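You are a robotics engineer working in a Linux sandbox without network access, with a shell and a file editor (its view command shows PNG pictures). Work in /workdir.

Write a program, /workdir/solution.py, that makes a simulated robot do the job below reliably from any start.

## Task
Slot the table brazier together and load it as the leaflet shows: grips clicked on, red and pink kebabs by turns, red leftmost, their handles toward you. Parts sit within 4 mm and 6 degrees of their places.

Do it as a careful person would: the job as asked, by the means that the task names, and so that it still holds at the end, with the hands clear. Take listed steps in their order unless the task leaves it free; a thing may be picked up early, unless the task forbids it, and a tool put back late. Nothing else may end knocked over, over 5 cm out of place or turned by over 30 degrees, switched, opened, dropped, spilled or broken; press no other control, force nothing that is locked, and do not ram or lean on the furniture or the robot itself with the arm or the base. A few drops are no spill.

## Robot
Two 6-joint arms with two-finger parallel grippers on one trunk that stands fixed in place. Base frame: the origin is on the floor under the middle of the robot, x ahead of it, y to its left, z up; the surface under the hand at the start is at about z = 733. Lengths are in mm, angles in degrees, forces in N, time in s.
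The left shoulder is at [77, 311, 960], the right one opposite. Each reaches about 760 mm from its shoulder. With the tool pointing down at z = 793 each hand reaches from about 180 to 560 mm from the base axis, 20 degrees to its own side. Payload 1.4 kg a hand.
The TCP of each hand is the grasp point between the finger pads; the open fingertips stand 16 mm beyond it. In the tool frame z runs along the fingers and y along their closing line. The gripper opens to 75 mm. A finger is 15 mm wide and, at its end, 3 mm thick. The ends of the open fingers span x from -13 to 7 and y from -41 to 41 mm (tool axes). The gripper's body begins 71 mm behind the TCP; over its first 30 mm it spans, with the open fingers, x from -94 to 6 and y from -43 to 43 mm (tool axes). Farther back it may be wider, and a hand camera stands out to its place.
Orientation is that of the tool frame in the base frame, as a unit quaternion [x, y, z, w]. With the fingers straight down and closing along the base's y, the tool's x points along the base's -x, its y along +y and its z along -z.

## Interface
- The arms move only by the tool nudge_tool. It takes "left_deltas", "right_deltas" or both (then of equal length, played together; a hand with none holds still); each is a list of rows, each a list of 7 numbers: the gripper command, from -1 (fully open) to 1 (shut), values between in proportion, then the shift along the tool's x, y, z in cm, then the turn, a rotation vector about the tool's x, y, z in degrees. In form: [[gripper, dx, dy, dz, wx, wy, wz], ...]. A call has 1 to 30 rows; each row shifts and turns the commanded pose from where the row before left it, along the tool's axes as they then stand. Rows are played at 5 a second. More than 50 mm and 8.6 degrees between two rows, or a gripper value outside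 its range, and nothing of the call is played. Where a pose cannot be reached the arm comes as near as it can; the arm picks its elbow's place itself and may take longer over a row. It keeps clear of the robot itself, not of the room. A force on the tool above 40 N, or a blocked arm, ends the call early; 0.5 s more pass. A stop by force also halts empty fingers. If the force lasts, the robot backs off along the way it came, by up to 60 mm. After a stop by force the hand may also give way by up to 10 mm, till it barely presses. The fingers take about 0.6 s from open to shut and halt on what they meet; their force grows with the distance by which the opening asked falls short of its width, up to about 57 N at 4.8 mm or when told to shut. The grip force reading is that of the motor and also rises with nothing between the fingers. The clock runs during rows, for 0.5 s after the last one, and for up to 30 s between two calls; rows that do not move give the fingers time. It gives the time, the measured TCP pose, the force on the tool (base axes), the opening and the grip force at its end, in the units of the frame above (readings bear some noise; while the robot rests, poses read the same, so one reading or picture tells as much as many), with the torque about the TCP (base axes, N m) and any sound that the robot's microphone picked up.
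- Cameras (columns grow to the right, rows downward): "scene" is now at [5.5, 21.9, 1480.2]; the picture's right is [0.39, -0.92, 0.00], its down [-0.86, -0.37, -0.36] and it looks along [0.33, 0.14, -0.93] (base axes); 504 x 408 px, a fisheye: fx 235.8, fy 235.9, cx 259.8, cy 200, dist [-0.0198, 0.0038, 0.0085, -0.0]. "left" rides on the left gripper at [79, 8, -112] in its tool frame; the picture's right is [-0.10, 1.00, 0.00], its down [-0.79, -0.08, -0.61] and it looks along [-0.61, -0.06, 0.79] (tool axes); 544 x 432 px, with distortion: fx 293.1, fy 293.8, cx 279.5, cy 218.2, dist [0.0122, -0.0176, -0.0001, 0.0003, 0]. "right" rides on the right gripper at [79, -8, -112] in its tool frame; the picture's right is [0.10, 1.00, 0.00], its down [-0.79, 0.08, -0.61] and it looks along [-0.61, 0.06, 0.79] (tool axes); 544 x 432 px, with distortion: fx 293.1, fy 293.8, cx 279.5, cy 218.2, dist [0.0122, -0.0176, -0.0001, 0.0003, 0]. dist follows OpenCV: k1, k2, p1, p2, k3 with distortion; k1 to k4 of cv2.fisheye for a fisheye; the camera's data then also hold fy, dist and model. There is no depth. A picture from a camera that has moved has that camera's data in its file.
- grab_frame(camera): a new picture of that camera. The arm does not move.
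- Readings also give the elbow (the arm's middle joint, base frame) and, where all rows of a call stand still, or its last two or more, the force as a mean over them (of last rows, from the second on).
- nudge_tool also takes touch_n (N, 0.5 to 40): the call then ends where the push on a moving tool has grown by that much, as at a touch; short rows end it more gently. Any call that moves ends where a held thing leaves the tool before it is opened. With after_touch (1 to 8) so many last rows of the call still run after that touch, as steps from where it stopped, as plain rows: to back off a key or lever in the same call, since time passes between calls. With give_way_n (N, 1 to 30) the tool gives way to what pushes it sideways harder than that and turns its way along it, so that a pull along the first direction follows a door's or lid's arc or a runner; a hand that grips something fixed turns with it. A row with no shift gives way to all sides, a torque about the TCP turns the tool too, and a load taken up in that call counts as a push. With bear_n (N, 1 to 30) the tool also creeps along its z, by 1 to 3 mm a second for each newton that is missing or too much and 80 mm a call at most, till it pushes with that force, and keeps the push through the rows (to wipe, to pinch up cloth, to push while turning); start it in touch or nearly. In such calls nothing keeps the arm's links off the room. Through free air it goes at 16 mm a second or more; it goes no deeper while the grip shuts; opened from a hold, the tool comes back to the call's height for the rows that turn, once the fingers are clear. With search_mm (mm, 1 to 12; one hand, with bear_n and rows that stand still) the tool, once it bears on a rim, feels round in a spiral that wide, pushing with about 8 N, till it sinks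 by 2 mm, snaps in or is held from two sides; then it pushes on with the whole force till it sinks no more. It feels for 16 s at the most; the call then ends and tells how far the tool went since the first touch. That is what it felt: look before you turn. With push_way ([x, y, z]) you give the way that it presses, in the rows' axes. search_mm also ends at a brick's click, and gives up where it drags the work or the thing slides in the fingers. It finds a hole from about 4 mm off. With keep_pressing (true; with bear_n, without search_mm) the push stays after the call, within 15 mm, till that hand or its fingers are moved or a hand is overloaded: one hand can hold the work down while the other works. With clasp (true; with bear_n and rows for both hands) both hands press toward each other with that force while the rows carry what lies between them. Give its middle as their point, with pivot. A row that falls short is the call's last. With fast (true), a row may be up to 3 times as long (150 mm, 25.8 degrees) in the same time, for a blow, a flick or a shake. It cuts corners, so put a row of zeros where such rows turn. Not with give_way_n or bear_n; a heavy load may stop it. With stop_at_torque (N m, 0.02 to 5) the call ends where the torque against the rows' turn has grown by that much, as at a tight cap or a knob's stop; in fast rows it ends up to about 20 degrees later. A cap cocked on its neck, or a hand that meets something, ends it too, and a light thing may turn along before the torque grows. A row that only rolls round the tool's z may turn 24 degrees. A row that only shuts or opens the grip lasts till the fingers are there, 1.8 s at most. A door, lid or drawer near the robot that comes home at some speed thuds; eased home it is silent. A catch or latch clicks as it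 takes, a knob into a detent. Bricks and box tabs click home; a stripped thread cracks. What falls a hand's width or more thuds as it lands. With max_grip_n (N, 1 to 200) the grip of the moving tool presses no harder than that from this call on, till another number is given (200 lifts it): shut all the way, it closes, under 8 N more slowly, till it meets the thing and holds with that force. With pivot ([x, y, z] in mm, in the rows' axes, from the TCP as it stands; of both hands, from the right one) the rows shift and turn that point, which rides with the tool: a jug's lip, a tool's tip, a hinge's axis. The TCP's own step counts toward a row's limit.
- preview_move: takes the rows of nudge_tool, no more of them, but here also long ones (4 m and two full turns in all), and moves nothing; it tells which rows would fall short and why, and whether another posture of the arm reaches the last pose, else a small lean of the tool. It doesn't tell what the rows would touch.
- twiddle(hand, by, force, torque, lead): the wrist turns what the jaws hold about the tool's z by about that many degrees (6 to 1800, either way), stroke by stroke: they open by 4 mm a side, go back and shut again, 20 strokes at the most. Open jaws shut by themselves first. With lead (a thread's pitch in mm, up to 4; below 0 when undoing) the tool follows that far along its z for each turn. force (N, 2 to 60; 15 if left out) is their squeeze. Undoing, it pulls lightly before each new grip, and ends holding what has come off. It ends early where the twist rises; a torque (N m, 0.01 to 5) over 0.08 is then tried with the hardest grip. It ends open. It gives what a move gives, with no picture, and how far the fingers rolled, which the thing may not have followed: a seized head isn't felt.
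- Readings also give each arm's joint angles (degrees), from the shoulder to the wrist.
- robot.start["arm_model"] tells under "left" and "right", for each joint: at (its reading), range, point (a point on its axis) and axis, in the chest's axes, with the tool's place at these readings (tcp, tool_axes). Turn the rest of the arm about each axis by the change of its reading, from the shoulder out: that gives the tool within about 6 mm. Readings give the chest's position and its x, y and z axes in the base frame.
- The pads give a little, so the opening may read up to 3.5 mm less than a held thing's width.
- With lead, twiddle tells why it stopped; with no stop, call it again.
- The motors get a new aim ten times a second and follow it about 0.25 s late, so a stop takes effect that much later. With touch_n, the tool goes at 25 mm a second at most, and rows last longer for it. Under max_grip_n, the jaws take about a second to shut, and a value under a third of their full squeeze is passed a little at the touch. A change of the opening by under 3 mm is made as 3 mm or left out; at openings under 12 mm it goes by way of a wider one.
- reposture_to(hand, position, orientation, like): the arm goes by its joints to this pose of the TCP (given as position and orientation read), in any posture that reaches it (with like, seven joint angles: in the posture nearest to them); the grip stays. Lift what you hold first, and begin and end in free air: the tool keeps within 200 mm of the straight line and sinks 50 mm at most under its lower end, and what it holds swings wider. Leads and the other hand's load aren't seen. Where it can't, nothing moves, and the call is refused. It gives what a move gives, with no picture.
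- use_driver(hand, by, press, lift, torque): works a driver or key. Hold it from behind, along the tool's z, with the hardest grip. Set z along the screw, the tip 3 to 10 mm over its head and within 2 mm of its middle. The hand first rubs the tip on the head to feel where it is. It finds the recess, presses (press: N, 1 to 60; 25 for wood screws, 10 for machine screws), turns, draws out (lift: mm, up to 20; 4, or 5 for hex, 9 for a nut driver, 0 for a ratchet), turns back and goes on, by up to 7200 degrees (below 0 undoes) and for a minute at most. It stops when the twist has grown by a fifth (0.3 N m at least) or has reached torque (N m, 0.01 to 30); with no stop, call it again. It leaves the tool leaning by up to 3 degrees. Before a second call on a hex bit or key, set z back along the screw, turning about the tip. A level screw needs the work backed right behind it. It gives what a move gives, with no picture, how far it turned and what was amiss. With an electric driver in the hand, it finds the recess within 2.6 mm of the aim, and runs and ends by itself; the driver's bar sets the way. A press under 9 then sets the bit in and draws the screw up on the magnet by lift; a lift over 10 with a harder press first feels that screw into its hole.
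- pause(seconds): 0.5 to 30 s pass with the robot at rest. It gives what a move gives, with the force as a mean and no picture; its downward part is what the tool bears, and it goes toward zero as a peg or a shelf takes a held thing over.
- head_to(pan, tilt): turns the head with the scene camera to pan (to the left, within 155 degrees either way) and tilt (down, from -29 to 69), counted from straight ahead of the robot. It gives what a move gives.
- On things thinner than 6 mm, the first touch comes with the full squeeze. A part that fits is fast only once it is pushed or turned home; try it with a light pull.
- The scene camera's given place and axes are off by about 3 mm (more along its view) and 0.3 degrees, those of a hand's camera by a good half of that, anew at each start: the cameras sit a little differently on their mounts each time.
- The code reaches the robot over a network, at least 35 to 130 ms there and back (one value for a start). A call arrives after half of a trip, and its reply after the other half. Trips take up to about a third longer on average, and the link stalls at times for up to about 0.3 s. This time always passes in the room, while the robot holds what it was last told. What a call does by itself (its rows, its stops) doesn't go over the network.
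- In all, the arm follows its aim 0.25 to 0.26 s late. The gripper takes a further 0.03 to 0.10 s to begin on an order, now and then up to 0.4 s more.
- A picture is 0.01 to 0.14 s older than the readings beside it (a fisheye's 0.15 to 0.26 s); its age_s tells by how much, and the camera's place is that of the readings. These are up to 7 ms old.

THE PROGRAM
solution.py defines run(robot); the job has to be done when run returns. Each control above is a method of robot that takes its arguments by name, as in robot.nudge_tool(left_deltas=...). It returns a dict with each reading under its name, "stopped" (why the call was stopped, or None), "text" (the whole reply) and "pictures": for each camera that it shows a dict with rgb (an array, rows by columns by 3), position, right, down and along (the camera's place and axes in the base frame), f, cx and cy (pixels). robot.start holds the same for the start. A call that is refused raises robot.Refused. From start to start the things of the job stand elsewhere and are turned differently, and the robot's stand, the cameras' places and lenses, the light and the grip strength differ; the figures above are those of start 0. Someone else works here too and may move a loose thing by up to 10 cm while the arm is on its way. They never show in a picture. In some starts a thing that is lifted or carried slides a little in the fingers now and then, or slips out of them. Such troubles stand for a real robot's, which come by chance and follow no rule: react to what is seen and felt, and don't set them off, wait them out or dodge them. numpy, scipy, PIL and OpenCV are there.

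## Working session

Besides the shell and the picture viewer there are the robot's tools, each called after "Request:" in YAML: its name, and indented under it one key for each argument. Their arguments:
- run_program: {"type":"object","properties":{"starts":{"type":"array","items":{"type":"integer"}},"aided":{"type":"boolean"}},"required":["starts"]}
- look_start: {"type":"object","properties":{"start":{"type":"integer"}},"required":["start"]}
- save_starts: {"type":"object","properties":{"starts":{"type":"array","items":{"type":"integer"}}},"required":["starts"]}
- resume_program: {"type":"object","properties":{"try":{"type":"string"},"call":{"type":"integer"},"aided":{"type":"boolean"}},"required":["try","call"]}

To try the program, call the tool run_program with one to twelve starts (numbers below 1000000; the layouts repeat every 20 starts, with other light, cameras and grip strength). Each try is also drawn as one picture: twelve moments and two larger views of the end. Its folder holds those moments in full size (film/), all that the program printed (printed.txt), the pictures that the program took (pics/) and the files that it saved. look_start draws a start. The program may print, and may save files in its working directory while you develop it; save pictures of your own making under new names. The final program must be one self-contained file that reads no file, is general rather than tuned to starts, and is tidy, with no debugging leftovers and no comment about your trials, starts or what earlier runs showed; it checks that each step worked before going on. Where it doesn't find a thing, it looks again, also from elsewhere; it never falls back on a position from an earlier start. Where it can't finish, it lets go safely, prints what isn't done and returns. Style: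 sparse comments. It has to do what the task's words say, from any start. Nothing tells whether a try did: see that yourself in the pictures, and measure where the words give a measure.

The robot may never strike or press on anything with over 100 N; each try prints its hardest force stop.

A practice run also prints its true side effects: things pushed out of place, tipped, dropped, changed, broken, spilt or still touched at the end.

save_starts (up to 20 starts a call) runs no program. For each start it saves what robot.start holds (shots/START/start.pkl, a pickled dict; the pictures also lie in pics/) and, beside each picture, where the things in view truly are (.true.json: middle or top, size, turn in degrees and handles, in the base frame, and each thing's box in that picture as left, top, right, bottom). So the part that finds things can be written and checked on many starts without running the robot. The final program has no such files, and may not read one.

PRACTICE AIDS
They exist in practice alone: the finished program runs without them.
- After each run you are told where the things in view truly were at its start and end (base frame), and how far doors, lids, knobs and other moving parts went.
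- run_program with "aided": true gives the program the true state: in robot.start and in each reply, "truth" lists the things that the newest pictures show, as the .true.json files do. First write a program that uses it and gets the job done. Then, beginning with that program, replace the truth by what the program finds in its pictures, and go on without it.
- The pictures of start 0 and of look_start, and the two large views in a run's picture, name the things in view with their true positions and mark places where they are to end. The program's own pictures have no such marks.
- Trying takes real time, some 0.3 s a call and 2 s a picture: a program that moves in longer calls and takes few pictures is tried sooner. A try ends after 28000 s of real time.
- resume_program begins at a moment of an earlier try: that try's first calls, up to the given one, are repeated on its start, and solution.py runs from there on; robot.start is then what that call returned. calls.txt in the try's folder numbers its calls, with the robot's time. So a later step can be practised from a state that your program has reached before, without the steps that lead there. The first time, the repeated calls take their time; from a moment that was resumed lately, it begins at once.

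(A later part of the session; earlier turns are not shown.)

```bash
cd /workdir; cat src/g_looking.py src/d_vision.py
```

```text
from f_motion import *  # DEV
def note(*words): pass  # DEV


# ---------------------------------------------------------------- looking

LANDMARKS = ("base", "grate", "briquette", "end_plate", "side_plate", "grip", "tray", "red_kebab", "pink_kebab")


def centre(belief, name):
    return carry(belief.pose(name), [belief.shape(name).middle])[0]


def viewpoints(belief, hand, targets, distances, rng, count=500):
    """Random tool poses from which the hand's camera sees one of the points past the fingers."""
    targets = np.atleast_2d(targets)
    targets = targets[rng.integers(len(targets), size=count)]
    way = targets - shoulder(hand)
    joints = np.zeros((count, 6))
    joints[:, 0] = np.arctan2(way[:, 1], way[:, 0]) / DEG
    joints[:, 3:] = rng.uniform((25, -45, -105), (105, 45, 105), (count, 3))
    tools = forward(hand, joints)
    rays = unit(np.c_[rng.uniform(-0.38, -0.1, count), rng.uniform(-0.2, 0.2, count), np.ones(count)])
    seen = CAMERA_PLACE[hand] + rays * rng.uniform(*distances, (count, 1))
    tools[:, :3, 3] = targets - np.einsum("nij,nj->ni", tools[:, :3, :3], seen)
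    joints, spare = belief.solve(hand, tools)
    return joints[spare > 6]


def doubt_after(belief, view, names, H, root):
    """Log volume of the uncertainty of H x that a picture of these things would leave."""
    information = np.eye(root.shape[1])
    E = visible_edges(belief, view, names)
    if E is not None:
        J = np.einsum("nk,nkr->nr", E.across, linearise(belief, view, E, root)[1])
        information += (J.T * E.count * np.where(norm(E.contrast) > 0, 0.5, 0.15) / E.sigma ** 2) @ J
    A = H @ root
    return np.linalg.slogdet(A @ np.linalg.solve(information, A.T) + 0.04 * np.eye(len(H)))[1] / 2


class Watcher(Rig):
    """Keeps the belief true to the pictures."""

    def __init__(self, robot):
        super().__init__(robot)
        self.rng = np.random.default_rng(0)

    def slack(self, name):
        """How a thing may have moved unnoticed, and about which pose."""
        seated = self.belief.things[name].parent
        return ([2, 2, 3, 2, 2, 2] if seated else [6, 6, 0.3, 0.3, 0.3, 4]), shift(*centre(self.belief, name))

    def observe(self, camera, focus=(), extra=3):
        """Takes a picture and fits the things in focus and a few others. Returns the fits by name."""
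        self.view = self.picture(camera)
        B, view = self.belief, self.view
        if camera in HANDS and not B.held(camera) and B.spread(view.key, camera)[1] > 0.12:
            fit(B, view, [camera])
        names = B.named(*LANDMARKS)
        E = visible_edges(B, view, names)
        weight = np.zeros(len(names)) if E is None else np.bincount(
            E.owner, E.count * np.where(norm(E.contrast) > 0, 1, 0.3), len(names))
        others = [names[k] for k in np.argsort(-weight) if weight[k] > 6 and names[k] not in focus]
        anchors = [name for name in others if B.things[name].parent not in HANDS]
        if anchors and B.spread(view.key, anchors[0])[3:].max() > 1.0:
            fit(B, view, anchors[:6])
        fits = {name: track(B, view, name) for name in others[:extra]}
        fits.update({name: track(B, view, name, self.slack(name)) for name in focus})
        return fits

    def aim_camera(self, hand, targets, names, H, distances=(230, 330), margin=35.0, tries=14):
        """Takes the hand to where a picture of the named things tells most about H x."""
        B = self.belief
        joints = viewpoints(B, hand, targets, distances, self.rng)[:90]
        if len(joints):
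            joints = joints[clearance(B, hand, B.true_tool(hand, joints), reach=margin + 5) >= margin][:tries]
        variance, axes = np.linalg.eigh(B.P)
        root, here, costs = axes * np.sqrt(np.maximum(variance, 0)), B.joints[hand], []
        for candidate in joints:
            B.joints[hand] = candidate
            costs.append(doubt_after(B, self.lens[hand], names, H, root) + 0.25 * effort(hand, here, candidate))
        B.joints[hand] = here
        for k in np.argsort(costs)[:3]:
            if plan_path(B, hand, joints[k], 0.75 * margin) is not None:
                self.travel(hand, joints[k], 0.75 * margin)
                return True
        return False

    def calibrate(self, hand, views=6):
        """Learns how the arm's readings err, from views of the things on its side of the table."""
        B = self.belief
        names = B.named(*LANDMARKS)
        targets = [centre(B, n) for n in names if (centre(B, n)[1] - 30) * SIDE[hand] > -120]
        H = np.vstack([np.eye(len(B.x))[B.blocks[hand, part]] / np.c_[ARM_ERRORS[part]] * 6
                       for part in ("zero", "sag", "stand")])
        for k in range(views):
            wary = B.spread(hand)[3:].max() > 1.0
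            if self.aim_camera(hand, targets, names, H, (330, 400) if wary else (230, 340), 80 if wary else 45):
                self.observe(hand, extra=6)
        self.park(hand)


COUNTS = dict(leaflet=1, tray=1, base=1, grate=1, rack=1, side_plate=2, red_kebab=3, pink_kebab=3, briquette=2, grip=2,
              end_plate=2)
KINDS = {kind + (str(k + 1) if count > 1 else ""): kind for kind, count in COUNTS.items() for k in range(count)}
TALLEST = TABLE + 132


class Finder(Watcher):
    """Finds the things that the belief lacks."""

    def __init__(self, robot):
        super().__init__(robot)
        self.calibrated, self.inspected, self.origin, self.fallen = set(), set(), {}, {}

    def missing(self, *kinds):
        return [name for name, kind in KINDS.items() if kind in kinds and name not in self.belief.things]

    def forget(self, name):
        self.belief.things.pop(name, None)
        self.inspected.discard(name)

    def overview(self, pan):
        self.take(self.robot.head_to(pan=pan, tilt=58))
        B = self.belief
        self.view = self.picture("scene")
        for name in B.named("base", "tray"):
            track(B, self.view, name, ([45, 45, 0.3, 0.2, 0.2, 10], shift(*centre(B, name))))
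        shot, spots = Snapshot(B, self.view), table_spots(150, TABLE)
        if not B.things:
            B.front = np.percentile(spots[shot.lookup(shot.like, spots, channel=WOOD) > 0.6, 0], 1) - 8
        for name in B.named("grate", "briquette", "grip", "red_kebab", "pink_kebab", "end_plate"):
            if B.things[name].parent is None and is_gone(B, shot, name):
                self.forget(name)
        note("fills", *FILLS); FILLS.clear()  # DEV
        return shot

    def glance(self, points, shots, distances, steep=0.8):
        """Adds a picture of the points by a free hand, from a side that the earlier ones were not taken from."""
        B, options, target = self.belief, [], points.mean(0)
        seen = unit(np.array([B.mounts["scene"][:3, 3]] + [shot.pose[:3, 3] for shot in shots]) - target)
        for hand in [hand for hand in HANDS if not B.held(hand) and target[1] * SIDE[hand] > -150]:
            lens, joints = self.lens[hand], viewpoints(B, hand, target, distances, self.rng, 800)[:200]
            if len(joints):
                tools = B.true_tool(hand, joints)
                cameras = tools @ B.mounts[hand]
                uv = lens.project(carry(inv(cameras), points))
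                shown = (lens.inside(uv, 15) > sample(silhouette(B, lens, B.pose(lens.key), [hand], 8), uv)).mean(1)
                ways = unit(cameras[:, :3, 3] - target)
                novelty = np.minimum(np.arccos((ways @ seen.T).max(1)) / DEG, 25)
                costs = 2 * effort(hand, B.joints[hand], joints) - novelty - 80 * shown - target[1] * SIDE[hand] / 10
                costs += 12 * np.maximum(steep - ways[:, 2], 0) / (1 - steep)
                clear = clearance(B, hand, tools, ignore=[OTHER[hand]]) > 30
                options += [(cost, hand, j) for cost, j in zip(costs[clear], joints[clear])]
        for _, hand, joints in sorted(options, key=lambda option: option[0])[:5]:
            if not B.held(OTHER[hand]):
                self.park(OTHER[hand])
            if plan_path(B, hand, joints) is not None:
                self.travel(hand, joints)
                self.observe(hand, extra=4)
                shots.append(Snapshot(B, self.view))
                return True
        return False

    def spot_all(self, shot):
        for name, kind in KINDS.items():
            if name not in self.belief.things and kind != "end_plate":
                spot(self.belief, shot, name, "racked_sides" if kind == "rack" else kind, self.rng)

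    def find_end_plates(self, overview):
        """These may stand, lie or lean, also on one another; it takes several views to tell."""
        B, names, shots = self.belief, self.missing("end_plate"), []
        spots = table_spots(B.front + 20, TABLE + 40)
        dark = overview.lookup(cv2.erode(overview.evidence(B), square(3)), spots, channel=DARK) > 0.5
        if dark.sum() < 15:
            dark = norm(spots - centre(B, "rack") - (130, 0, 0)) < 120
        for views in (4, 3):
            for name in names:
                self.forget(name)
            for _ in range(views):
                self.glance(self.rng.choice(spots[dark], 60), shots, (300, 420))
            agreement = place_end_plates(B, shots or [overview], names, self.rng)
            note("end plates", agreement); TRIALS.clear()  # DEV
            if min(agreement.values()) > 0.42:
                break
        self.inspected |= {name for name in names if agreement[name] > 0.33}

    def inspect(self, name):
        """Settles from near whether a grip stands or lies, and which side its pocket is on."""
        B, shots = self.belief, []
        for _ in range(3):
            if not self.glance(carry(B.pose(name), B.shape(name).corners), shots, (190, 250)):
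                break
            if len(shots) > 1 and settle_grip(B, shots, name):
                note("pocket", name, GRIPS)  # DEV
                return self.inspected.add(name)
            note("unsure", name, GRIPS)  # DEV
        raise Lost(name)

    @contextlib.contextmanager
    def keeping_high(self):
        """Parks the hands, and from then on keeps them above whatever may stand on the table unseen."""
        B = self.belief
        try:
            B.floor = TABLE if B.things else TALLEST
            for hand in HANDS:
                self.park(hand)
            B.floor = TALLEST
            yield
        finally:
            B.floor = TABLE

    def find_fallen(self, name):
        """Looks from above around where a thing was last, and where the head's camera has since taken it to be.
        It may have landed on anything, in any pose."""
        B, kind = self.belief, KINDS[name]
        guesses = [self.fallen[name]] + [B.pose(name)] if name in B.things else [self.fallen[name]]
        last, guess = (carry(T, [SHAPES[kind].middle])[0] for T in (guesses[0], guesses[-1]))
        likely, shots = guesses[1:], []
        if name in self.origin and norm((self.origin[name] - guesses[0])[:2, 3]) < 60:
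            likely.append(self.origin[name])
        with self.keeping_high():
            self.shut_free_hands()
            for near, views in ((guess if norm(guess - last) < 400 else last, 3), (last, 2)):
                self.forget(name)
                for _ in range(views):
                    points = np.c_[circle(SHAPES[kind].radius / 2 + 60, 12, *near[:2]), [TABLE + 40] * 12]
                    self.glance(points, shots, (280, 380), 0.93)
                agreement = place_leaning(B, shots, name, kind, self.rng, near, likely) if shots else 0
                note("fallen", name, near, len(shots), *[f"{to_vector(T).round()} {a:.2f}" for T, a in TRIALS]); TRIALS.clear()  # DEV
                if agreement > 0.66 - 0.03 * len(shots):
                    return self.inspected.update([name] * (kind == "end_plate"))
        self.forget(name)

    def search(self, *kinds):
        """Looks over the table by the head's camera, and for missing things of these kinds also by the hands'."""
        B, plain = self.belief, set(kinds) - {"end_plate"}
        with self.keeping_high():
            for pan in (0, 25, -25):
                if pan == 0 or self.missing(*plain):
                    shots = [self.overview(pan)]
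                    self.spot_all(shots[0])
            if "tray" in B.things and "rack" in B.things:
                B.fence = np.array([min(B.pose("tray")[1, 3] - 380, -600), B.pose("rack")[1, 3] + 450])
            for hand in sorted(set(HANDS) - self.calibrated, reverse=True):
                self.calibrate(hand)
                self.calibrated.add(hand)
            if self.missing(*kinds):
                self.shut_free_hands()
            for y, x in zip(*grid((330, 0, -330), (320, 600))):
                if self.missing(*plain) and self.glance(np.c_[circle(120, 12, x, y), [TABLE] * 12], shots, (360, 440)):
                    self.spot_all(shots.pop())
            if self.missing(*set(kinds) - plain):
                self.find_end_plates(shots[0])

    def shut_free_hands(self):
        for hand in HANDS:
            if not self.belief.held(hand):
                self.jaws(hand, 4)
from c_belief import *  # DEV


# ---------------------------------------------------------------- vision

TO_RGB = np.array([[1, 1, 1], [2 / 3, -1 / 3, -1 / 3], [1 / 3, 1 / 3, -2 / 3]])
TO_COLOUR = np.linalg.inv(TO_RGB)
# Brightness, hue and saturation, weighted so that shadows count for little.
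METRIC = np.array([[0.8, 0, 0], [0, 4.5, 0.8], [0, -2.25, 1.6]])
TO_FEATURE = (TO_COLOUR @ METRIC).astype(np.float32)


def sample(image, uv):
    flat = np.asarray(uv, np.float32).reshape(-1, 2)
    maps = np.pad(flat, ((0, -len(flat) % 1024), (0, 0))).reshape(-1, 1024, 2)
    out = cv2.remap(image, maps, None, cv2.INTER_LINEAR, borderMode=cv2.BORDER_REPLICATE)
    return out.reshape(-1, *image.shape[2:])[:len(flat)].reshape(uv.shape[:-1] + image.shape[2:])


class View:
    """One picture with its lens."""

    def __init__(self, camera, picture):
        self.camera, self.key = camera, (camera, "mount")
        self.rgb = np.ascontiguousarray(picture["rgb"], np.float32)
        self.log = np.log(self.rgb + 8)
        self.features = self.log @ TO_FEATURE
        self.size = np.array(self.rgb.shape[1::-1])
        self.focal = np.array([picture["f"], picture.get("fy", picture["f"])], float)
        self.centre = np.array([picture["cx"], picture["cy"]], float)
        self.dist = np.r_[picture.get("dist", []), np.zeros(5)]
        self.fisheye = "fish" in str(picture.get("model"))

    def project(self, X):
        """Pixels of points given in the camera's frame."""
        k = self.dist
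        if self.fisheye:
            r = np.maximum(norm(X[..., :2]), 1e-6)
            t = np.minimum(np.arctan2(r, X[..., 2]), 1.5)
            xy = X[..., :2] * (t * (1 + k[0] * t ** 2 + k[1] * t ** 4 + k[2] * t ** 6 + k[3] * t ** 8) / r)[..., None]
        else:
            x, y = np.moveaxis(np.clip(X[..., :2] / np.maximum(X[..., 2:], 1e-3), -50, 50), -1, 0)
            r = np.minimum(x * x + y * y, 2)
            f = 1 + k[0] * r + k[1] * r ** 2 + k[4] * r ** 3
            xy = np.stack([x * f + 2 * k[2] * x * y + k[3] * (r + 2 * x * x),
                           y * f + 2 * k[3] * x * y + k[2] * (r + 2 * y * y)], -1)
        return xy * self.focal + self.centre

    def inside(self, uv, border=5):
        return ((uv > border) & (uv < self.size - 1 - border)).all(-1)


def cast(belief, camera, eye, points, skip=(), grow=1.5):
    """For rays from the eye through the points: where each enters and leaves each solid (1 is the point)."""
    names = [n for n in list(belief.things) + list(HANDS) if n not in skip]
    S = belief.solids(names)
    pad = np.repeat(np.where(np.isin(S.owners, HANDS), grow, -0.3), S.counts)
    room = (pad - S.planes @ np.r_[eye, 1]).astype(np.float32)
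    slope = (points - eye).astype(np.float32) @ S.planes[:, :3].T.astype(np.float32)
    t = room / np.where(np.abs(slope) < 1e-6, np.float32(1e-6), slope)
    enter = np.maximum.reduceat(np.where(slope <= -1e-6, t, np.float32(-1e6)), S.starts, 1)
    leave = np.minimum.reduceat(np.where(slope > -1e-6, t, np.float32(1e6)), S.starts, 1)
    hit = (enter < leave) & (leave > 0)
    if camera in HANDS:
        hit[:, np.flatnonzero(S.owners == camera)[belief.shape(camera).body:]] = False
    return np.where(hit, enter, np.inf), leave, S


def behind_arms(belief, camera, eye, points):
    balls = np.vstack([arm_spheres(hand, belief.pose(hand)) for hand in HANDS if hand != camera]) - eye
    rays = unit(points - eye)
    along = np.clip(rays @ balls.T, 0, norm(points - eye)[:, None])
    return (norm(along[..., None] * rays[:, None] - balls) < np.resize(ARM_RADII, len(balls))).any(1)


def visible_edges(belief, view, names):
    """Points on the things' edges that the camera should see, with the contrast expected across each."""
    if not names:
        return None
    C = belief.pose(view.key)
    eye, rows = C[:3, 3], []
    for k, name in enumerate(names):
        T, s = belief.pose(name), belief.shape(name).samples
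        X = carry(T, s[:, :3])
        along, n1, n2 = (s[:, i:i + 3] @ T[:3, :3].T for i in (3, 6, 9))
        ray, scale = unit(eye - X), view.focal[0] / norm(eye - X)
        f1, f2 = (n1 * ray).sum(1), (n2 * ray).sum(1)
        crease = (f1 > 0) & (f2 > 0)
        keep = np.where(crease, np.minimum(f1 * s[:, 12], f2 * s[:, 13]) * scale > 3, np.maximum(f1, f2) > 0)
        keep &= view.inside(view.project(carry(inv(C), X))) & (np.abs((along * ray).sum(1)) < 0.97)
        rows.append(np.c_[s, X, along, n1 + n2, scale, crease, np.full(len(s), k)][keep])
    rows = np.vstack(rows)
    if not len(rows):
        return None
    X, owner = rows[:, 17:20], rows[:, 28].astype(int)
    enter, leave, S = cast(belief, view.camera, eye, X)
    depth = norm(X - eye)[:, None]
    own = S.owners == np.array(names)[owner][:, None]
    ahead = (enter - 1) * depth < -1.0
    blocking = ahead & ~(own & (((1 - leave) * depth < 1) & ((leave - enter) * depth < 8)
                                | np.isin(S.owners, HANDS)))
    behind = np.where(ahead | (own & ((enter - 1) * depth < 5)), np.inf, enter)
    to_table = (TABLE - eye[2]) / np.minimum(X[:, 2] - eye[2], -1e-6)
    foot = eye + (X - eye) * to_table[:, None]
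    ground = np.where((np.abs(foot[:, 0] - 530) < 320) & (np.abs(foot[:, 1]) < 650), WOOD, ANY)
    backdrop = np.where(behind.min(1) < to_table, S.colours[behind.argmin(1)], ground)
    colour = rows[:, 15].astype(int)
    contrast = (COLOURS[backdrop] - COLOURS[colour]) @ METRIC
    contrast[(rows[:, 27] > 0) | (backdrop == ANY) | (colour == ANY) | (norm(contrast) < 0.4)] = 0
    keep = ~blocking.any(1) & ~behind_arms(belief, view.camera, eye, X)
    if not keep.any():
        return None
    rows, X, owner = rows[keep], X[keep], owner[keep]
    uv = view.project(carry(inv(C), X))
    tangent = view.project(carry(inv(C), X + rows[:, 20:23])) - uv
    across = unit(tangent)[:, ::-1] * (1, -1)
    across *= np.where(((view.project(carry(inv(C), X + rows[:, 23:26])) - uv) * across).sum(1) < 0, -1, 1)[:, None]
    pixels = norm(tangent) * rows[:, 14]
    line = np.unique(owner * 10000 + rows[:, 16], return_inverse=True)[1]
    length = np.bincount(line, pixels)[line]
    count = pixels / length * np.minimum(length / 10, np.sqrt(length / 10))
    return SimpleNamespace(names=names, owner=owner, local=rows[:, :3], across=across, contrast=contrast[keep],
                           count=count, sigma=np.hypot(0.4, rows[:, 16] % 1 * 10 * rows[:, 26]), uv=uv)


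def linearise(belief, view, E, basis):
    """Pixels of the edge points, and their derivatives along the columns of a basis of the state."""
    C, camera = belief.locate(view.key)
    uv, D = np.zeros((len(E.owner), 2)), np.zeros((len(E.owner), 2, basis.shape[1]))
    for k, name in enumerate(E.names):
        mine = E.owner == k
        if mine.any():
            T, G = belief.locate(name)
            X = carry(inv(C) @ T, E.local[mine])
            twist = adjoint(inv(C)) @ (G - camera) @ basis
            uv[mine] = view.project(X)
            lens = np.stack([view.project(X + 0.1 * e) - uv[mine] for e in np.eye(3)], -1) * 10
            D[mine] = lens @ (twist[:3] + DEG * np.cross(twist[3:].T, X[:, None]).transpose(0, 2, 1))
    return uv, D


def rough_matches(view, E, uv, D):
    """Annealed random search for steps that lay the edges on the picture's; the best few that differ."""
    rng = np.random.default_rng(0)
    _, reach, axes = np.linalg.svd(D.reshape(-1, D.shape[2]) / np.sqrt(len(uv)), full_matrices=False)
    if reach[0] < 1.0:
        return np.zeros((1, D.shape[2]))
    axes, reach = axes[reach > 0.5][:8], reach[reach > 0.5][:8]
    weight = E.count * np.where(norm(E.contrast) > 0, 1, 0.6)
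    pick = np.searchsorted(np.cumsum(weight), (np.arange(200) + 0.5) * weight.sum() / 200)
    pick, times = np.unique(pick, return_counts=True)
    weight = times / 200 * min(weight.sum(), 40) * 1.5
    move = (D[pick] @ axes.T).astype(np.float32).reshape(-1, len(axes))
    signed, way = norm(E.contrast[pick]) > 0, (unit(E.contrast[pick]) / 0.35).astype(np.float32)
    scale = float(np.clip(reach[0] / 3, 1.3, 7))
    z = rng.normal(size=(int(np.clip(60 * np.prod(1 + reach / scale), 400, 9000)), len(axes))) * 1.25
    z[0] = 0
    while True:
        soft = cv2.GaussianBlur(view.features, (0, 0), scale * 0.55)
        at = uv[pick].astype(np.float32) + (z.astype(np.float32) @ move.T).reshape(len(z), -1, 2)
        off = (E.across[pick] * scale).astype(np.float32)
        step = sample(soft, at + off) - sample(soft, at - off)
        fit = np.tanh(np.where(signed, np.einsum("pnc,nc->pn", step, way),
                               np.sqrt(np.einsum("pnc,pnc->pn", step, step)) / 0.35))
        z = z[np.argsort(0.35 * (z ** 2).sum(1) - fit @ weight)]
        best = []
        while len(z) and len(best) < 30:
            best.append(z[0])
            z = z[norm((z - z[0]) * reach) > (2.0 if scale == 1 else 0.8 * scale)]
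        if scale == 1:
            return np.array(best[:4]) @ axes
        scale = max(scale / 1.45, 1)
        z = np.repeat(best, 8 + 120 // np.arange(2, len(best) + 2), 0)
        z = np.vstack([best, z + rng.normal(size=z.shape) * np.minimum(scale / reach / 2, 0.6)])


def find_peaks(view, E, uv):
    """Offsets and strengths of the picture's edges across each model edge."""
    t = np.arange(-6, 6.01, 0.5)
    along = E.across[:, ::-1] * (1, -1)
    at = uv[:, None] + t[:, None] * E.across[:, None]
    profile = sum(sample(view.rgb, at + s * along[:, None]) for s in (-1.5, -0.5, 0.5, 1.5)) / 4
    slope = (profile[:, 3:] - profile[:, :-3]) / (profile.mean(1, keepdims=True) + 12) @ TO_FEATURE
    signed = (norm(E.contrast) > 0)[:, None]
    r = np.where(signed, (slope * unit(E.contrast)[:, None]).sum(2), norm(slope))
    a, b, c = r[:, :-2], r[:, 1:-1], r[:, 2:]
    offset = t[1:-4] + 0.75 + 0.25 * (a - c) / np.minimum(a - 2 * b + c, -1e-6)
    strength = np.clip((b - np.where(signed, 0.04, 0.07)) / np.maximum(0.15, 0.7 * b.max(1, keepdims=True)), 0, 1)
    peak = (b > a) & (b >= c)
    return np.where(peak, offset, 99), np.where(peak, strength, 0)


def refine(belief, view, E, start, basis, z):
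    """Robust least squares from one rough match."""
    for widths in ((1.8, 1.5, 1.3), (1.3, 1.1, 1.0), (1.0, 0.9, 0.9)):
        belief.x = start + basis @ z
        if widths[0] > 1.5:
            E = visible_edges(belief, view, E.names) or E
        uv, D = linearise(belief, view, E, basis)
        J = np.einsum("nk,nkr->nr", E.across, D)
        offset, strength = find_peaks(view, E, uv)
        origin, index = z, np.arange(len(uv))
        for width in widths:
            miss = offset - (J @ (z - origin))[:, None]
            match = strength / (1 + (miss / (width * E.sigma[:, None] / 0.6)) ** 2) ** 2
            best = match.argmax(1)
            weight = match[index, best] * E.count / E.sigma ** 2
            information = np.eye(len(z)) + (J.T * weight) @ J
            z = np.linalg.solve(information, (J.T * weight) @ (offset[index, best] + J @ origin))
    agree = (np.minimum(2 * strength, 1) * (np.abs(miss) < 2 * E.sigma[:, None])).max(1)
    share = E.count * np.where(norm(E.contrast) > 0, 1, 0.5)
    close = (agree + match[index, best]) @ share / share.sum() / 2
    return SimpleNamespace(z=z, spread=np.linalg.inv(information), seen=E.count.sum(), close=close,
                           quality=agree @ share / share.sum())


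def fit(belief, view, names, least=0.55):
    """Lays the things' edges on the picture and updates the belief if they agree."""
    E = visible_edges(belief, view, names)
    if E is None or E.count.sum() < 3:
        return SimpleNamespace(ok=False, moved=False, seen=0.0, quality=0.0, step=0.0)
    H = np.vstack([belief.relative(name, view.key)[1] for name in names])
    variance, axes = np.linalg.eigh(H @ belief.P @ H.T)
    basis = belief.P @ H.T @ (axes[:, variance > 1e-6] / np.sqrt(variance[variance > 1e-6]))
    start, seen = belief.x.copy(), E.count.sum()
    matches = rough_matches(view, E, *linearise(belief, view, E, basis))
    modes = [refine(belief, view, E, start, basis, z) for z in matches]
    score = np.array([min(10 + 1.5 * seen, 70) * m.close * min(m.seen / seen, 1) ** 0.3 - m.z @ m.z / 2 for m in modes])
    best, odds = modes[score.argmax()], np.exp(score - score.max())
    best.step, best.moved = norm(best.z), False
    best.ok = best.quality > least and best.step < 6.5
    belief.x = start + basis @ best.z * best.ok
    if best.ok:
        doubt = sum(p * np.outer(m.z - best.z, m.z - best.z) for p, m in zip(odds / odds.sum(), modes))
        belief.P -= basis @ (np.eye(len(best.z)) - best.spread - doubt) @ basis.T
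    return best


def track(belief, view, name, slack=None):
    """Fits a thing where it is believed to be and, if that agrees badly, with more freedom."""
    before = belief.x.copy(), belief.P.copy()
    tight = fit(belief, view, [name])
    if slack is None or tight.seen < 8 or tight.quality > 0.78:
        return tight
    after = belief.x, belief.P
    belief.x, belief.P = before
    belief.loosen(name, *slack)
    loose = fit(belief, view, [name])
    if loose.ok and loose.quality > tight.quality + 0.1 and loose.seen > 0.6 * tight.seen:
        loose.moved = True
        return loose
    belief.x, belief.P = after
    return tight
```

```bash
cd /workdir; cat src/c_belief.py src/f_motion.py
```

```text
from b_shapes import *  # DEV


# ---------------------------------------------------------------- belief

CAMERA_PLACE = {"left": (79, 7.7, -112), "right": (79, -7.7, -112)}
ARM_ERRORS = dict(zero=[0.7, 0.7, 0.7, 2.4, 2.4, 3.6], sag=[0.04, 0.08, 0.3, 0.6], stand=[15, 15, 12, 0.5, 1.1, 0.01],
                  play=[0.08, 0.08, 0.08, 0.1, 0.1, 0.1], mount=[1.2, 1.2, 1.9, 0.2, 0.2, 0.2])
SAG = np.array([0.05, 0.03, 0.55, 0.8])
MASS = dict(end_plate=(0.45, (0, 0, 47)), side_plate=(0.45, (0, 0, 37)), grate=(0.45, (0, 0, 3)),
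            briquette=(0.07, (0, 0, 0)), red_kebab=(0.08, (-10, 0, 0)), pink_kebab=(0.08, (-10, 0, 0)))


class Belief:
    """Extended Kalman filter over the errors of arms and cameras and the poses of all things."""

    def __init__(self):
        self.x, self.P, self.blocks = np.zeros(0), np.zeros((0, 0)), {}
        self.things, self.joints, self.opening, self.mounts = {}, {}, {}, {}
        self.pressing = dict.fromkeys(HANDS, 0.0)
        self.fence, self.floor, self.front = np.array([-600.0, 800.0]), TABLE, 180.0
        for hand in HANDS:
            for part, sigma in ARM_ERRORS.items():
                self.renew((hand, part), sigma)
            usual = shift(400, 250 * SIDE[hand], 850) @ DOWN
            self.joints[hand] = backward(hand, usual)[0]
            self.constrain(hand, None, usual, [6, 6, 6, 99, 99, 99])
        self.renew(("scene", "mount"), [3, 3, 5, 0.35, 0.35, 0.35])

    def renew(self, key, sigma):
        if key not in self.blocks:
            self.blocks[key] = slice(len(self.x), len(self.x) + len(sigma))
            self.x, self.P = np.pad(self.x, (0, len(sigma))), np.pad(self.P, (0, len(sigma)))
        b = self.blocks[key]
        self.x[b] = self.P[b] = self.P[:, b] = 0
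        self.P[b, b] = np.diag(np.square(sigma))

    def value(self, *key):
        return self.x[self.blocks[key]]

    def read(self, hand, tool, opening):
        joints = backward(hand, tool)[0]
        moved = np.abs(joints - self.joints[hand])
        keep = np.exp(-moved / 20 - moved.sum() / 200)
        b = self.blocks[hand, "play"]
        self.x[b] *= keep
        self.P[b] *= keep[:, None]
        self.P[:, b] *= keep
        self.P[b, b] += np.diag((1 - keep ** 2) * np.square(ARM_ERRORS["play"]))
        self.joints[hand], self.opening[hand] = joints, opening

    def held(self, hand):
        return [name for name, thing in self.things.items() if thing.parent == hand]

    def torques(self, hand, joints, links=True):
        """Torque on the joints from pressing down, from what the hand holds and perhaps from the arm itself, N m."""
        frames = chain(hand, joints)
        origin = [f[..., :3, 3] for f in frames]
        masses = [(1, 1.0, (origin[1] + origin[2]) / 2), (2, 1.2, (origin[2] + origin[3]) / 2),
                  (3, 0.6, origin[4]), (5, 0.7, carry(frames[6], [(-38, 0, -95)])[..., 0, :])] * links
        masses.append((5, -self.pressing[hand] / 9.81, carry(frames[6], [(0, 0, 10)])[..., 0, :]))
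        for name in self.held(hand):
            thing = self.things[name]
            mass, point = MASS.get(thing.kind, (0, (0, 0, 0)))
            masses.append((5, mass, carry(frames[6] @ thing.local, [point])[..., 0, :]))
        out = np.zeros_like(joints)
        for k in range(1, 6):
            axis = frames[k][..., :3, "xyz".index(LINKS[k][0])]
            for link, mass, p in masses:
                if link >= k:
                    lever = p - origin[k]
                    out[..., k] += 0.00981 * mass * (lever[..., 0] * axis[..., 1] - lever[..., 1] * axis[..., 0])
        return out

    def joint_error(self, hand, joints):
        torque = self.torques(hand, joints)[..., 1:5]
        error = np.zeros_like(joints) + self.value(hand, "zero") + self.value(hand, "play")
        error[..., 1:5] += torque * (SAG + self.value(hand, "sag"))
        return error, torque

    def stand(self, hand):
        return shift(*shoulder(hand)) @ from_vector(self.value(hand, "stand")) @ shift(*-shoulder(hand))

    def true_tool(self, hand, joints):
        return self.stand(hand) @ forward(hand, joints + self.joint_error(hand, joints)[0])

    def solve(self, hand, T):
        """Motor angles that put the tool truly at T, and the degrees to spare."""
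        true, stretch = backward(hand, inv(self.stand(hand)) @ T)
        joints = true - self.joint_error(hand, true)[0]
        joints = true - self.joint_error(hand, joints)[0]
        limit = np.minimum(joints - LIMITS[0], LIMITS[1] - joints).min(-1)
        return joints, np.minimum(limit, stretch / 2)

    def locate(self, name):
        """Pose of a hand, camera or thing, and how it moves with the state."""
        G = np.zeros((6, len(self.x)))
        if name is None:
            return np.eye(4), G
        if name in HANDS:
            error, torque = self.joint_error(name, self.joints[name])
            frames = self.stand(name) @ np.array(chain(name, self.joints[name] + error))
            twists = np.column_stack([adjoint(f)[:, 3 + "xyz".index(link[0])] for f, link in zip(frames, LINKS)])
            G[:, self.blocks[name, "zero"]] = G[:, self.blocks[name, "play"]] = twists
            G[:, self.blocks[name, "sag"]] = twists[:, 1:5] * torque
            G[:, self.blocks[name, "stand"]] = adjoint(shift(*frames[0][:3, 3]))
            return frames[6], G
        if name in self.things:
            parent, local, key = self.things[name].parent, self.things[name].local, (name,)
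        else:
            parent, local, key = name[0] if name[0] in HANDS else None, self.mounts[name[0]], name
        T, G = self.locate(parent)
        T = T @ local
        G[:, self.blocks[key]] += adjoint(T @ shift(*self.value(*key)[:3]))
        return T @ from_vector(self.value(*key)), G

    def pose(self, name):
        return self.locate(name)[0]

    def shape(self, name):
        if name in HANDS:
            return hand_shape(name, round(4 * self.opening[name]) / 4)
        return SHAPES[self.things[name].kind]

    def named(self, *kinds):
        return [name for name, thing in self.things.items() if thing.kind in kinds]

    def put(self, name, kind, T, sigma, parent=None):
        """Starts a thing afresh at T (given in the parent's frame), with deviations along its own axes."""
        self.things[name] = SimpleNamespace(kind=kind, parent=parent, local=np.array(T))
        self.renew((name,), sigma)

    def attach(self, name, parent):
        (T, G), (F, H), b = self.locate(name), self.locate(parent), self.blocks[name,]
        A = np.eye(len(self.x))
        A[b] = adjoint(inv(T)) @ (G - H)
        self.P = A @ self.P @ A.T
        self.x[b] = 0
        self.things[name].parent, self.things[name].local = parent, inv(F) @ T

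    def loosen(self, name, sigma, axes=None):
        """Allows for a motion of the thing, along its own axes or along those of the pose `axes`."""
        A = np.eye(6) if axes is None else adjoint(inv(self.pose(name)) @ axes)
        b = self.blocks[name,]
        self.P[b, b] += A @ np.diag(np.square(sigma)) @ A.T

    def relative(self, name, other, at=np.eye(4)):
        """Pose of `name` seen from `other`, and its Jacobian along the axes of `at` on `name`."""
        (T, G), (F, H) = self.locate(name), self.locate(other)
        return inv(F) @ T @ at, adjoint(inv(T @ at)) @ (G - H)

    def spread(self, name, other=None, at=np.eye(4)):
        H = self.relative(name, other, at)[1]
        return np.sqrt(np.maximum(np.diag(H @ self.P @ H.T), 0))

    def constrain(self, name, other, wanted, sigma, at=np.eye(4)):
        """Takes in that frame `at` on the thing stands at `wanted` on the other, within sigma."""
        T, H = self.relative(name, other, at)
        K = self.P @ H.T @ np.linalg.inv(H @ self.P @ H.T + np.diag(np.square(sigma)))
        self.x += K @ to_vector(inv(T) @ wanted)
        self.P -= K @ H @ self.P
        self.P = (self.P + self.P.T) / 2

    def solids(self, names, near=None, reach=0.0):
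        """Face planes of the named things' solids, perhaps only of things near some points."""
        parts = []
        for name in names:
            T, s = self.pose(name), self.shape(name)
            if near is None or norm(near - carry(T, [s.middle])).min() < s.radius + reach:
                parts.append((s.planes @ inv(T), s.counts, s.colours, np.full(len(s.counts), name)))
        if not parts:
            return None
        planes, counts, colours, owners = (np.concatenate(column) for column in zip(*parts))
        return SimpleNamespace(planes=planes, starts=np.cumsum(counts) - counts, counts=counts, colours=colours,
                               owners=owners)
from e_search import *  # DEV


# ---------------------------------------------------------------- motion

class Setback(Exception):
    """A step did not work out; the job looks again and retries."""


class Lost(Setback):
    """A thing is not where it was believed to be."""

    def __init__(self, name):
        super().__init__(f"lost sight of {name}")
        self.name = name


PARKED = dict(left=np.array([56.0, -25, 28, 80, 0, 0]), right=np.array([-42.0, -25, 28, 80, 0, 0]))
JOINT_FRICTION = np.array([0.03, 0.24, 0.08, 0.22, 0.24, 0.26])
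JOINT_GIVE = np.array([0.17, 0.17, 0.17, 4.0, 4.0, 4.0])


def inside(shape, points, reach=60.0):
    """Distance of points from a shape, both in its frame; exact only below `reach`."""
    flat = points.reshape(-1, 3).astype(np.float32)
    out = np.full(len(flat), reach, np.float32)
    near = np.flatnonzero(((flat > shape.corners.min(0) - reach) & (flat < shape.corners.max(0) + reach)).all(1))
    if len(near):
        planes, ends, flat = shape.planes.astype(np.float32), np.cumsum(shape.counts), flat[near].T
        heights = [(planes[a:b, :3] @ flat + planes[a:b, 3:]).max(0) for a, b in zip(ends - shape.counts, ends)]
        out[near] = np.minimum(np.min(heights, 0), reach)
    return out.reshape(points.shape[:-1])


def distance_to(belief, names, points, reach=60.0):
    flat = points.reshape(-1, 3).astype(np.float32)
    low, high, out = flat.min(0), flat.max(0), np.full(len(flat), reach, np.float32)
    for name in names:
        T, s = belief.pose(name), belief.shape(name)
        middle = carry(T, [s.middle])[0]
        if norm(middle - np.clip(middle, low, high)) < s.radius + reach:
            T = inv(T).astype(np.float32)
            out = np.minimum(out, inside(s, flat @ T[:3, :3].T + T[:3, 3], reach))
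    return out.reshape(points.shape[:-1])


def body_room(points):
    """Distance of points from the robot's trunk, deck and shoulders, less the margin that the arms keep."""
    x, y, z = np.moveaxis(points, -1, 0)
    deck = np.max([x - DECK[0] - 12, np.abs(y) - DECK[1] - 12, z - DECK[2] + 8], 0)
    return np.min([np.hypot(x + 10, y) - 90, deck, np.maximum(np.hypot(x - 75, np.abs(y) - 300) - 54, z - 1000)], 0)


def clearance(belief, hand, tools, opening=None, ignore=(), loads=None, reach=40.0, sink=0.0):
    """Least distance of the hand, its arm and what it holds from everything else, for each tool pose."""
    if loads is None:
        loads = {name: belief.relative(name, hand)[0] for name in belief.held(hand)}
    shape = hand_shape(hand, round(belief.opening[hand] if opening is None else opening))
    skin = np.vstack([shape.skin] + [carry(T, belief.shape(name).skin) for name, T in loads.items()])
    points = carry(tools, skin)
    names = [n for n in list(belief.things) + [OTHER[hand]] if n not in ignore and n not in loads]
    sparse, own, (right, left) = points[..., ::5, :], arm_spheres(hand, tools), belief.fence
    as_read = carry(forward(hand, belief.solve(hand, tools)[0]), np.vstack([shape.corners, skin[::7]]))
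    gaps = [distance_to(belief, names, points, reach), points[..., 2] - belief.floor + sink * (skin[:, 2] > -20),
            body_room(as_read), body_room(own[..., 6:, :]) - ARM_RADII[6:] + 10,
            sparse[..., 1] - right, left - sparse[..., 1], own[..., 1] - ARM_RADII - right,
            distance_to(belief, names, own, reach + 55) - ARM_RADII, own[..., 2] - ARM_RADII - TABLE,
            norm(sparse[..., None, :] - own[..., None, :2, :]).min(-1) - 35]
    if reach < 20:
        theirs = np.vstack([carry(belief.pose(name), belief.shape(name).skin) for name in names])
        theirs = theirs[norm(theirs[:, None] - tools[..., :3, 3].reshape(-1, 3)[::7]).min(1) < 200]
        gaps += [inside(shape, carry(inv(tools), theirs), reach)] * (len(theirs) > 0)
    if OTHER[hand] not in ignore:
        other = arm_spheres(OTHER[hand], belief.pose(OTHER[hand]))
        gaps += [(norm(sparse[..., None, :] - other) - ARM_RADII).min(-1),
                 (norm(own[..., None, :] - other) - ARM_RADII - ARM_RADII[:, None]).min(-1)]
    return np.min([g.min(-1) for g in gaps], 0)


def effort(hand, a, b):
    """Roughly the seconds that a move between two sets of joint angles takes."""
    A, B = forward(hand, a), forward(hand, b)
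    return np.maximum(norm(A[..., :3, 3] - B[..., :3, 3]) / 200, norm(a - b) / 45)


def plan_path(belief, hand, goal, margin=22.0):
    """Motor angles from here to the goal by a lazy roadmap search, or None."""
    start = belief.joints[hand]
    ends = belief.true_tool(hand, np.array([start, goal]))
    room = clearance(belief, hand, ends)

    def free(joints):
        tools = belief.true_tool(hand, joints)
        away = norm(tools[:, None, :3, 3] - ends[:, :3, 3])
        needed = np.minimum(margin, (room - 2.5 + 0.12 * away).min(1))
        return clearance(belief, hand, tools, reach=margin + 5) >= needed

    def joined(a, b):
        path = np.linspace(a, b, int(effort(hand, a, b) * 12) + 3)[1:-1]
        return free(path[::3]).all() and free(path).all()

    if joined(start, goal):
        return [goal]
    rng = np.random.default_rng(1)
    for count in (60, 250):
        share = np.r_[np.zeros(4), np.ones(4), np.clip(rng.uniform(-0.2, 1.2, count), 0, 1)]
        offsets = np.c_[rng.normal(-20, 50, count), rng.normal(0, 50, count), rng.uniform(0, 220, count)]
        offsets = np.vstack([np.outer([30, 60, 100, 150] * 2, UP), offsets])
        tilts = np.vstack([np.zeros((8, 6)), np.c_[np.zeros((count, 3)), rng.normal(0, count / 15 + 8, (count, 3))]])
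        tools = shift(*offsets.T) @ belief.true_tool(hand, start + share[:, None] * (goal - start)) @ from_vector(tilts)
        nodes, spare = belief.solve(hand, tools)
        nodes = nodes[spare > 2]
        nodes = np.vstack([start, goal, nodes[free(nodes)] if len(nodes) else nodes])
        cost = effort(hand, nodes[:, None], nodes[None]) + 0.3
        cost[0, 1] = cost[1, 0] = np.inf
        checked = set()
        while len(checked) < 150:
            length, before = dijkstra(np.where(np.isfinite(cost), cost, 0), indices=1, return_predecessors=True)
            if not np.isfinite(length[0]):
                break
            route = [0]
            while route[-1] != 1:
                route.append(before[route[-1]])
            for i, j in zip(route, route[1:]):
                if (i, j) not in checked:
                    checked.add((i, j))
                    if not joined(nodes[i], nodes[j]):
                        cost[i, j] = cost[j, i] = np.inf
                        break
            else:
                return list(nodes[route[1:]])
    return None


class Rig:
    """The robot's arms and cameras, tied to the belief."""

    def __init__(self, robot):
        self.robot, self.belief, self.heard = robot, Belief(), ""
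        self.tool, self.lens, self.aim, self.command, self.drag, self.trim, self.asked = ({} for _ in range(7))
        self.take(robot.start)
        for camera, picture in robot.start["pictures"].items():
            self.mount(camera, picture)
        for hand in HANDS:
            self.aim[hand] = self.command[hand] = self.belief.joints[hand]
            self.drag[hand], self.trim[hand], self.asked[hand] = np.zeros(6), np.zeros(6), 75.0

    def take(self, reply):
        self.reply = reply
        self.heard += str(reply.get("heard") or "")
        for hand in HANDS:
            T = shift(*reply[hand + "_position"])
            T[:3, :3] = Rotation.from_quat(reply[hand + "_orientation"]).as_matrix()
            self.tool[hand] = T
            self.belief.read(hand, T, reply[hand + "_grip_width"])
        return reply

    def mount(self, camera, picture):
        C = frame(picture["right"], picture["down"], picture["along"], picture["position"])
        C[:3, :3] = Rotation.from_matrix(C[:3, :3]).as_matrix()
        if camera in HANDS:
            C = inv(self.tool[camera]) @ C
            if norm(C[:3, 3] - CAMERA_PLACE[camera]) < 4:
                C[:3, 3] = CAMERA_PLACE[camera]
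        self.belief.mounts[camera], self.lens[camera] = C, View(camera, picture)

    def picture(self, camera):
        picture = self.robot.grab_frame(camera=camera)["pictures"][camera]
        if camera not in HANDS:
            self.mount(camera, picture)
        return View(camera, picture)

    def play(self, hand, commands, **options):
        """Sends the steps between commanded motor angles as rows. Returns why the move was stopped, or None."""
        far, angle = gap(forward(hand, commands[:-1]), forward(hand, commands[1:]))
        counts = np.maximum(far / 47, angle / 8).astype(int) + 1
        pieces = [np.linspace(a, b, n, False) for a, b, n in zip(commands, commands[1:], counts)]
        poses = forward(hand, np.vstack(pieces + [commands[-1]]))
        steps = to_vector(inv(poses[:-1]) @ poses[1:]) * (0.1, 0.1, 0.1, 1, 1, 1)
        rows = np.c_[np.full(len(steps), 1 - self.asked[hand] / 37.5), steps].tolist()
        for k in range(0, len(rows), 30):
            try:
                reply = self.take(self.robot.nudge_tool(**{hand + "_deltas": rows[k:k + 30]}, **options))
                stopped = reply["stopped"] or "out of reach" * ("out of reach" in reply["text"])
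            except self.robot.Refused:
                stopped = "refused"
            if stopped:
                self.take_over(hand)
                return stopped
        return None

    def take_over(self, hand):
        """Goes on from where the robot itself has left the hand."""
        self.aim[hand] = self.belief.joints[hand]
        self.command[hand] = self.aim[hand] + self.lead(hand, self.aim[hand]) + self.drag[hand]

    def lead(self, hand, joints):
        """What the command needs beyond the motor angles to bear the load."""
        return self.trim[hand] - JOINT_GIVE * self.belief.torques(hand, joints, links=False)

    def follow(self, hand, path, speed=220.0, contact=False, **options):
        """Moves through motor angles, leading each joint by its friction. In contact the lag is kept."""
        knots = [self.aim[hand]] + list(path)
        dense = np.vstack([np.linspace(a, b, 30)[k > 0:] for k, (a, b) in enumerate(zip(knots, knots[1:]))])
        tools = forward(hand, dense)
        far, angle = gap(tools[:-1], tools[1:])
        rows = np.r_[0, np.cumsum(np.maximum(far / (speed / 5), angle / min(7.0, speed / 15)) + 1e-6)]
        steps = np.ones(int(rows[-1]) + 1)
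        if len(steps) > 2:
            steps = np.r_[0.5, steps, 0.4]
        marks = np.r_[0, np.cumsum(steps), steps.sum()] * rows[-1] / steps.sum()
        joints = np.column_stack([np.interp(marks, rows, column) for column in dense.T])
        drags = [self.drag[hand]]
        for step in np.diff(joints, axis=0):
            drags.append(np.clip(drags[-1] + 4 * step, -JOINT_FRICTION, JOINT_FRICTION))
        commands = joints + drags + self.lead(hand, joints)
        commands[0] = self.command[hand]
        commands[1:] = np.clip(commands[1:], *LIMITS)
        self.aim[hand], self.drag[hand], self.command[hand] = joints[-1], drags[-1], commands[-1]
        stopped = self.play(hand, commands, **options)
        if not contact and not stopped:
            miss = 0.75 * (self.aim[hand] - self.belief.joints[hand])
            self.aim[hand] = self.aim[hand] - miss
            if self.belief.held(hand):
                self.trim[hand] = self.trim[hand] + miss
            else:
                self.command[hand] = self.command[hand] - miss
        return stopped

    def relax(self, hand):
        """Ends all pushing and bearing, so that the hand stays put when it lets go."""
        self.aim[hand], self.trim[hand], self.drag[hand] = self.belief.joints[hand], np.zeros(6), np.zeros(6)
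        self.play(hand, np.linspace(self.command[hand], self.aim[hand], 4))
        self.command[hand] = self.aim[hand]

    def lag(self, hand):
        """How far the tool stands from where it was sent."""
        return self.tool[hand][:3, 3] - forward(hand, self.aim[hand])[:3, 3]

    def settle(self, hand, T, within=1.2, tries=3):
        """Takes out what the soft joints leave between the tool and T."""
        for _ in range(tries):
            A = self.belief.pose(hand)
            if max(norm((A - T)[:3, 3] * (1, 1, 0.5)), 2 * gap(A, T)[1]) < within:
                break
            if self.follow(hand, [self.belief.solve(hand, T)[0]], 60):
                raise Setback("the hand met something")

    def travel(self, hand, goal, margin=22.0):
        """Free move around everything, to motor angles."""
        if norm(goal - self.belief.joints[hand]) < 0.3:
            return
        path = plan_path(self.belief, hand, goal, margin)
        if path is None:
            raise Setback("no way there")
        if self.follow(hand, path, 150 if self.belief.held(hand) else 220):
            raise Setback("the move was stopped")
        if gap(self.tool[hand], forward(hand, goal))[0] > 20:
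            raise Setback("the arm fell short")

    def go(self, hand, T, margin=22.0):
        goal, spare = self.belief.solve(hand, T)
        if spare < 0:
            raise Setback("out of reach")
        self.travel(hand, goal, margin)

    def park(self, hand):
        if norm(PARKED[hand] - self.belief.joints[hand]) > 4:
            self.travel(hand, PARKED[hand])

    def glide(self, hand, T, speed=80.0, within=None, **options):
        """Straight move. Returns why it was stopped, or None."""
        A = self.belief.true_tool(hand, self.aim[hand])
        step = to_vector(inv(A) @ T)
        shares = np.linspace(0, 1, int(norm(step[:3]) / 15 + norm(step[3:]) / 6) + 2)[1:]
        path, spare = self.belief.solve(hand, A @ from_vector(shares[:, None] * step))
        if spare.min() < -1.5:
            raise Setback("out of reach")
        stopped = self.follow(hand, path, speed, **options)
        if within and not stopped:
            self.settle(hand, T, within)
        return stopped

    def jaws(self, hand, opening, force=200):
        self.asked[hand] = float(np.clip(opening, 0, 75))
        self.play(hand, np.zeros((2, 6)), max_grip_n=force)
        return self.belief.opening[hand]
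```

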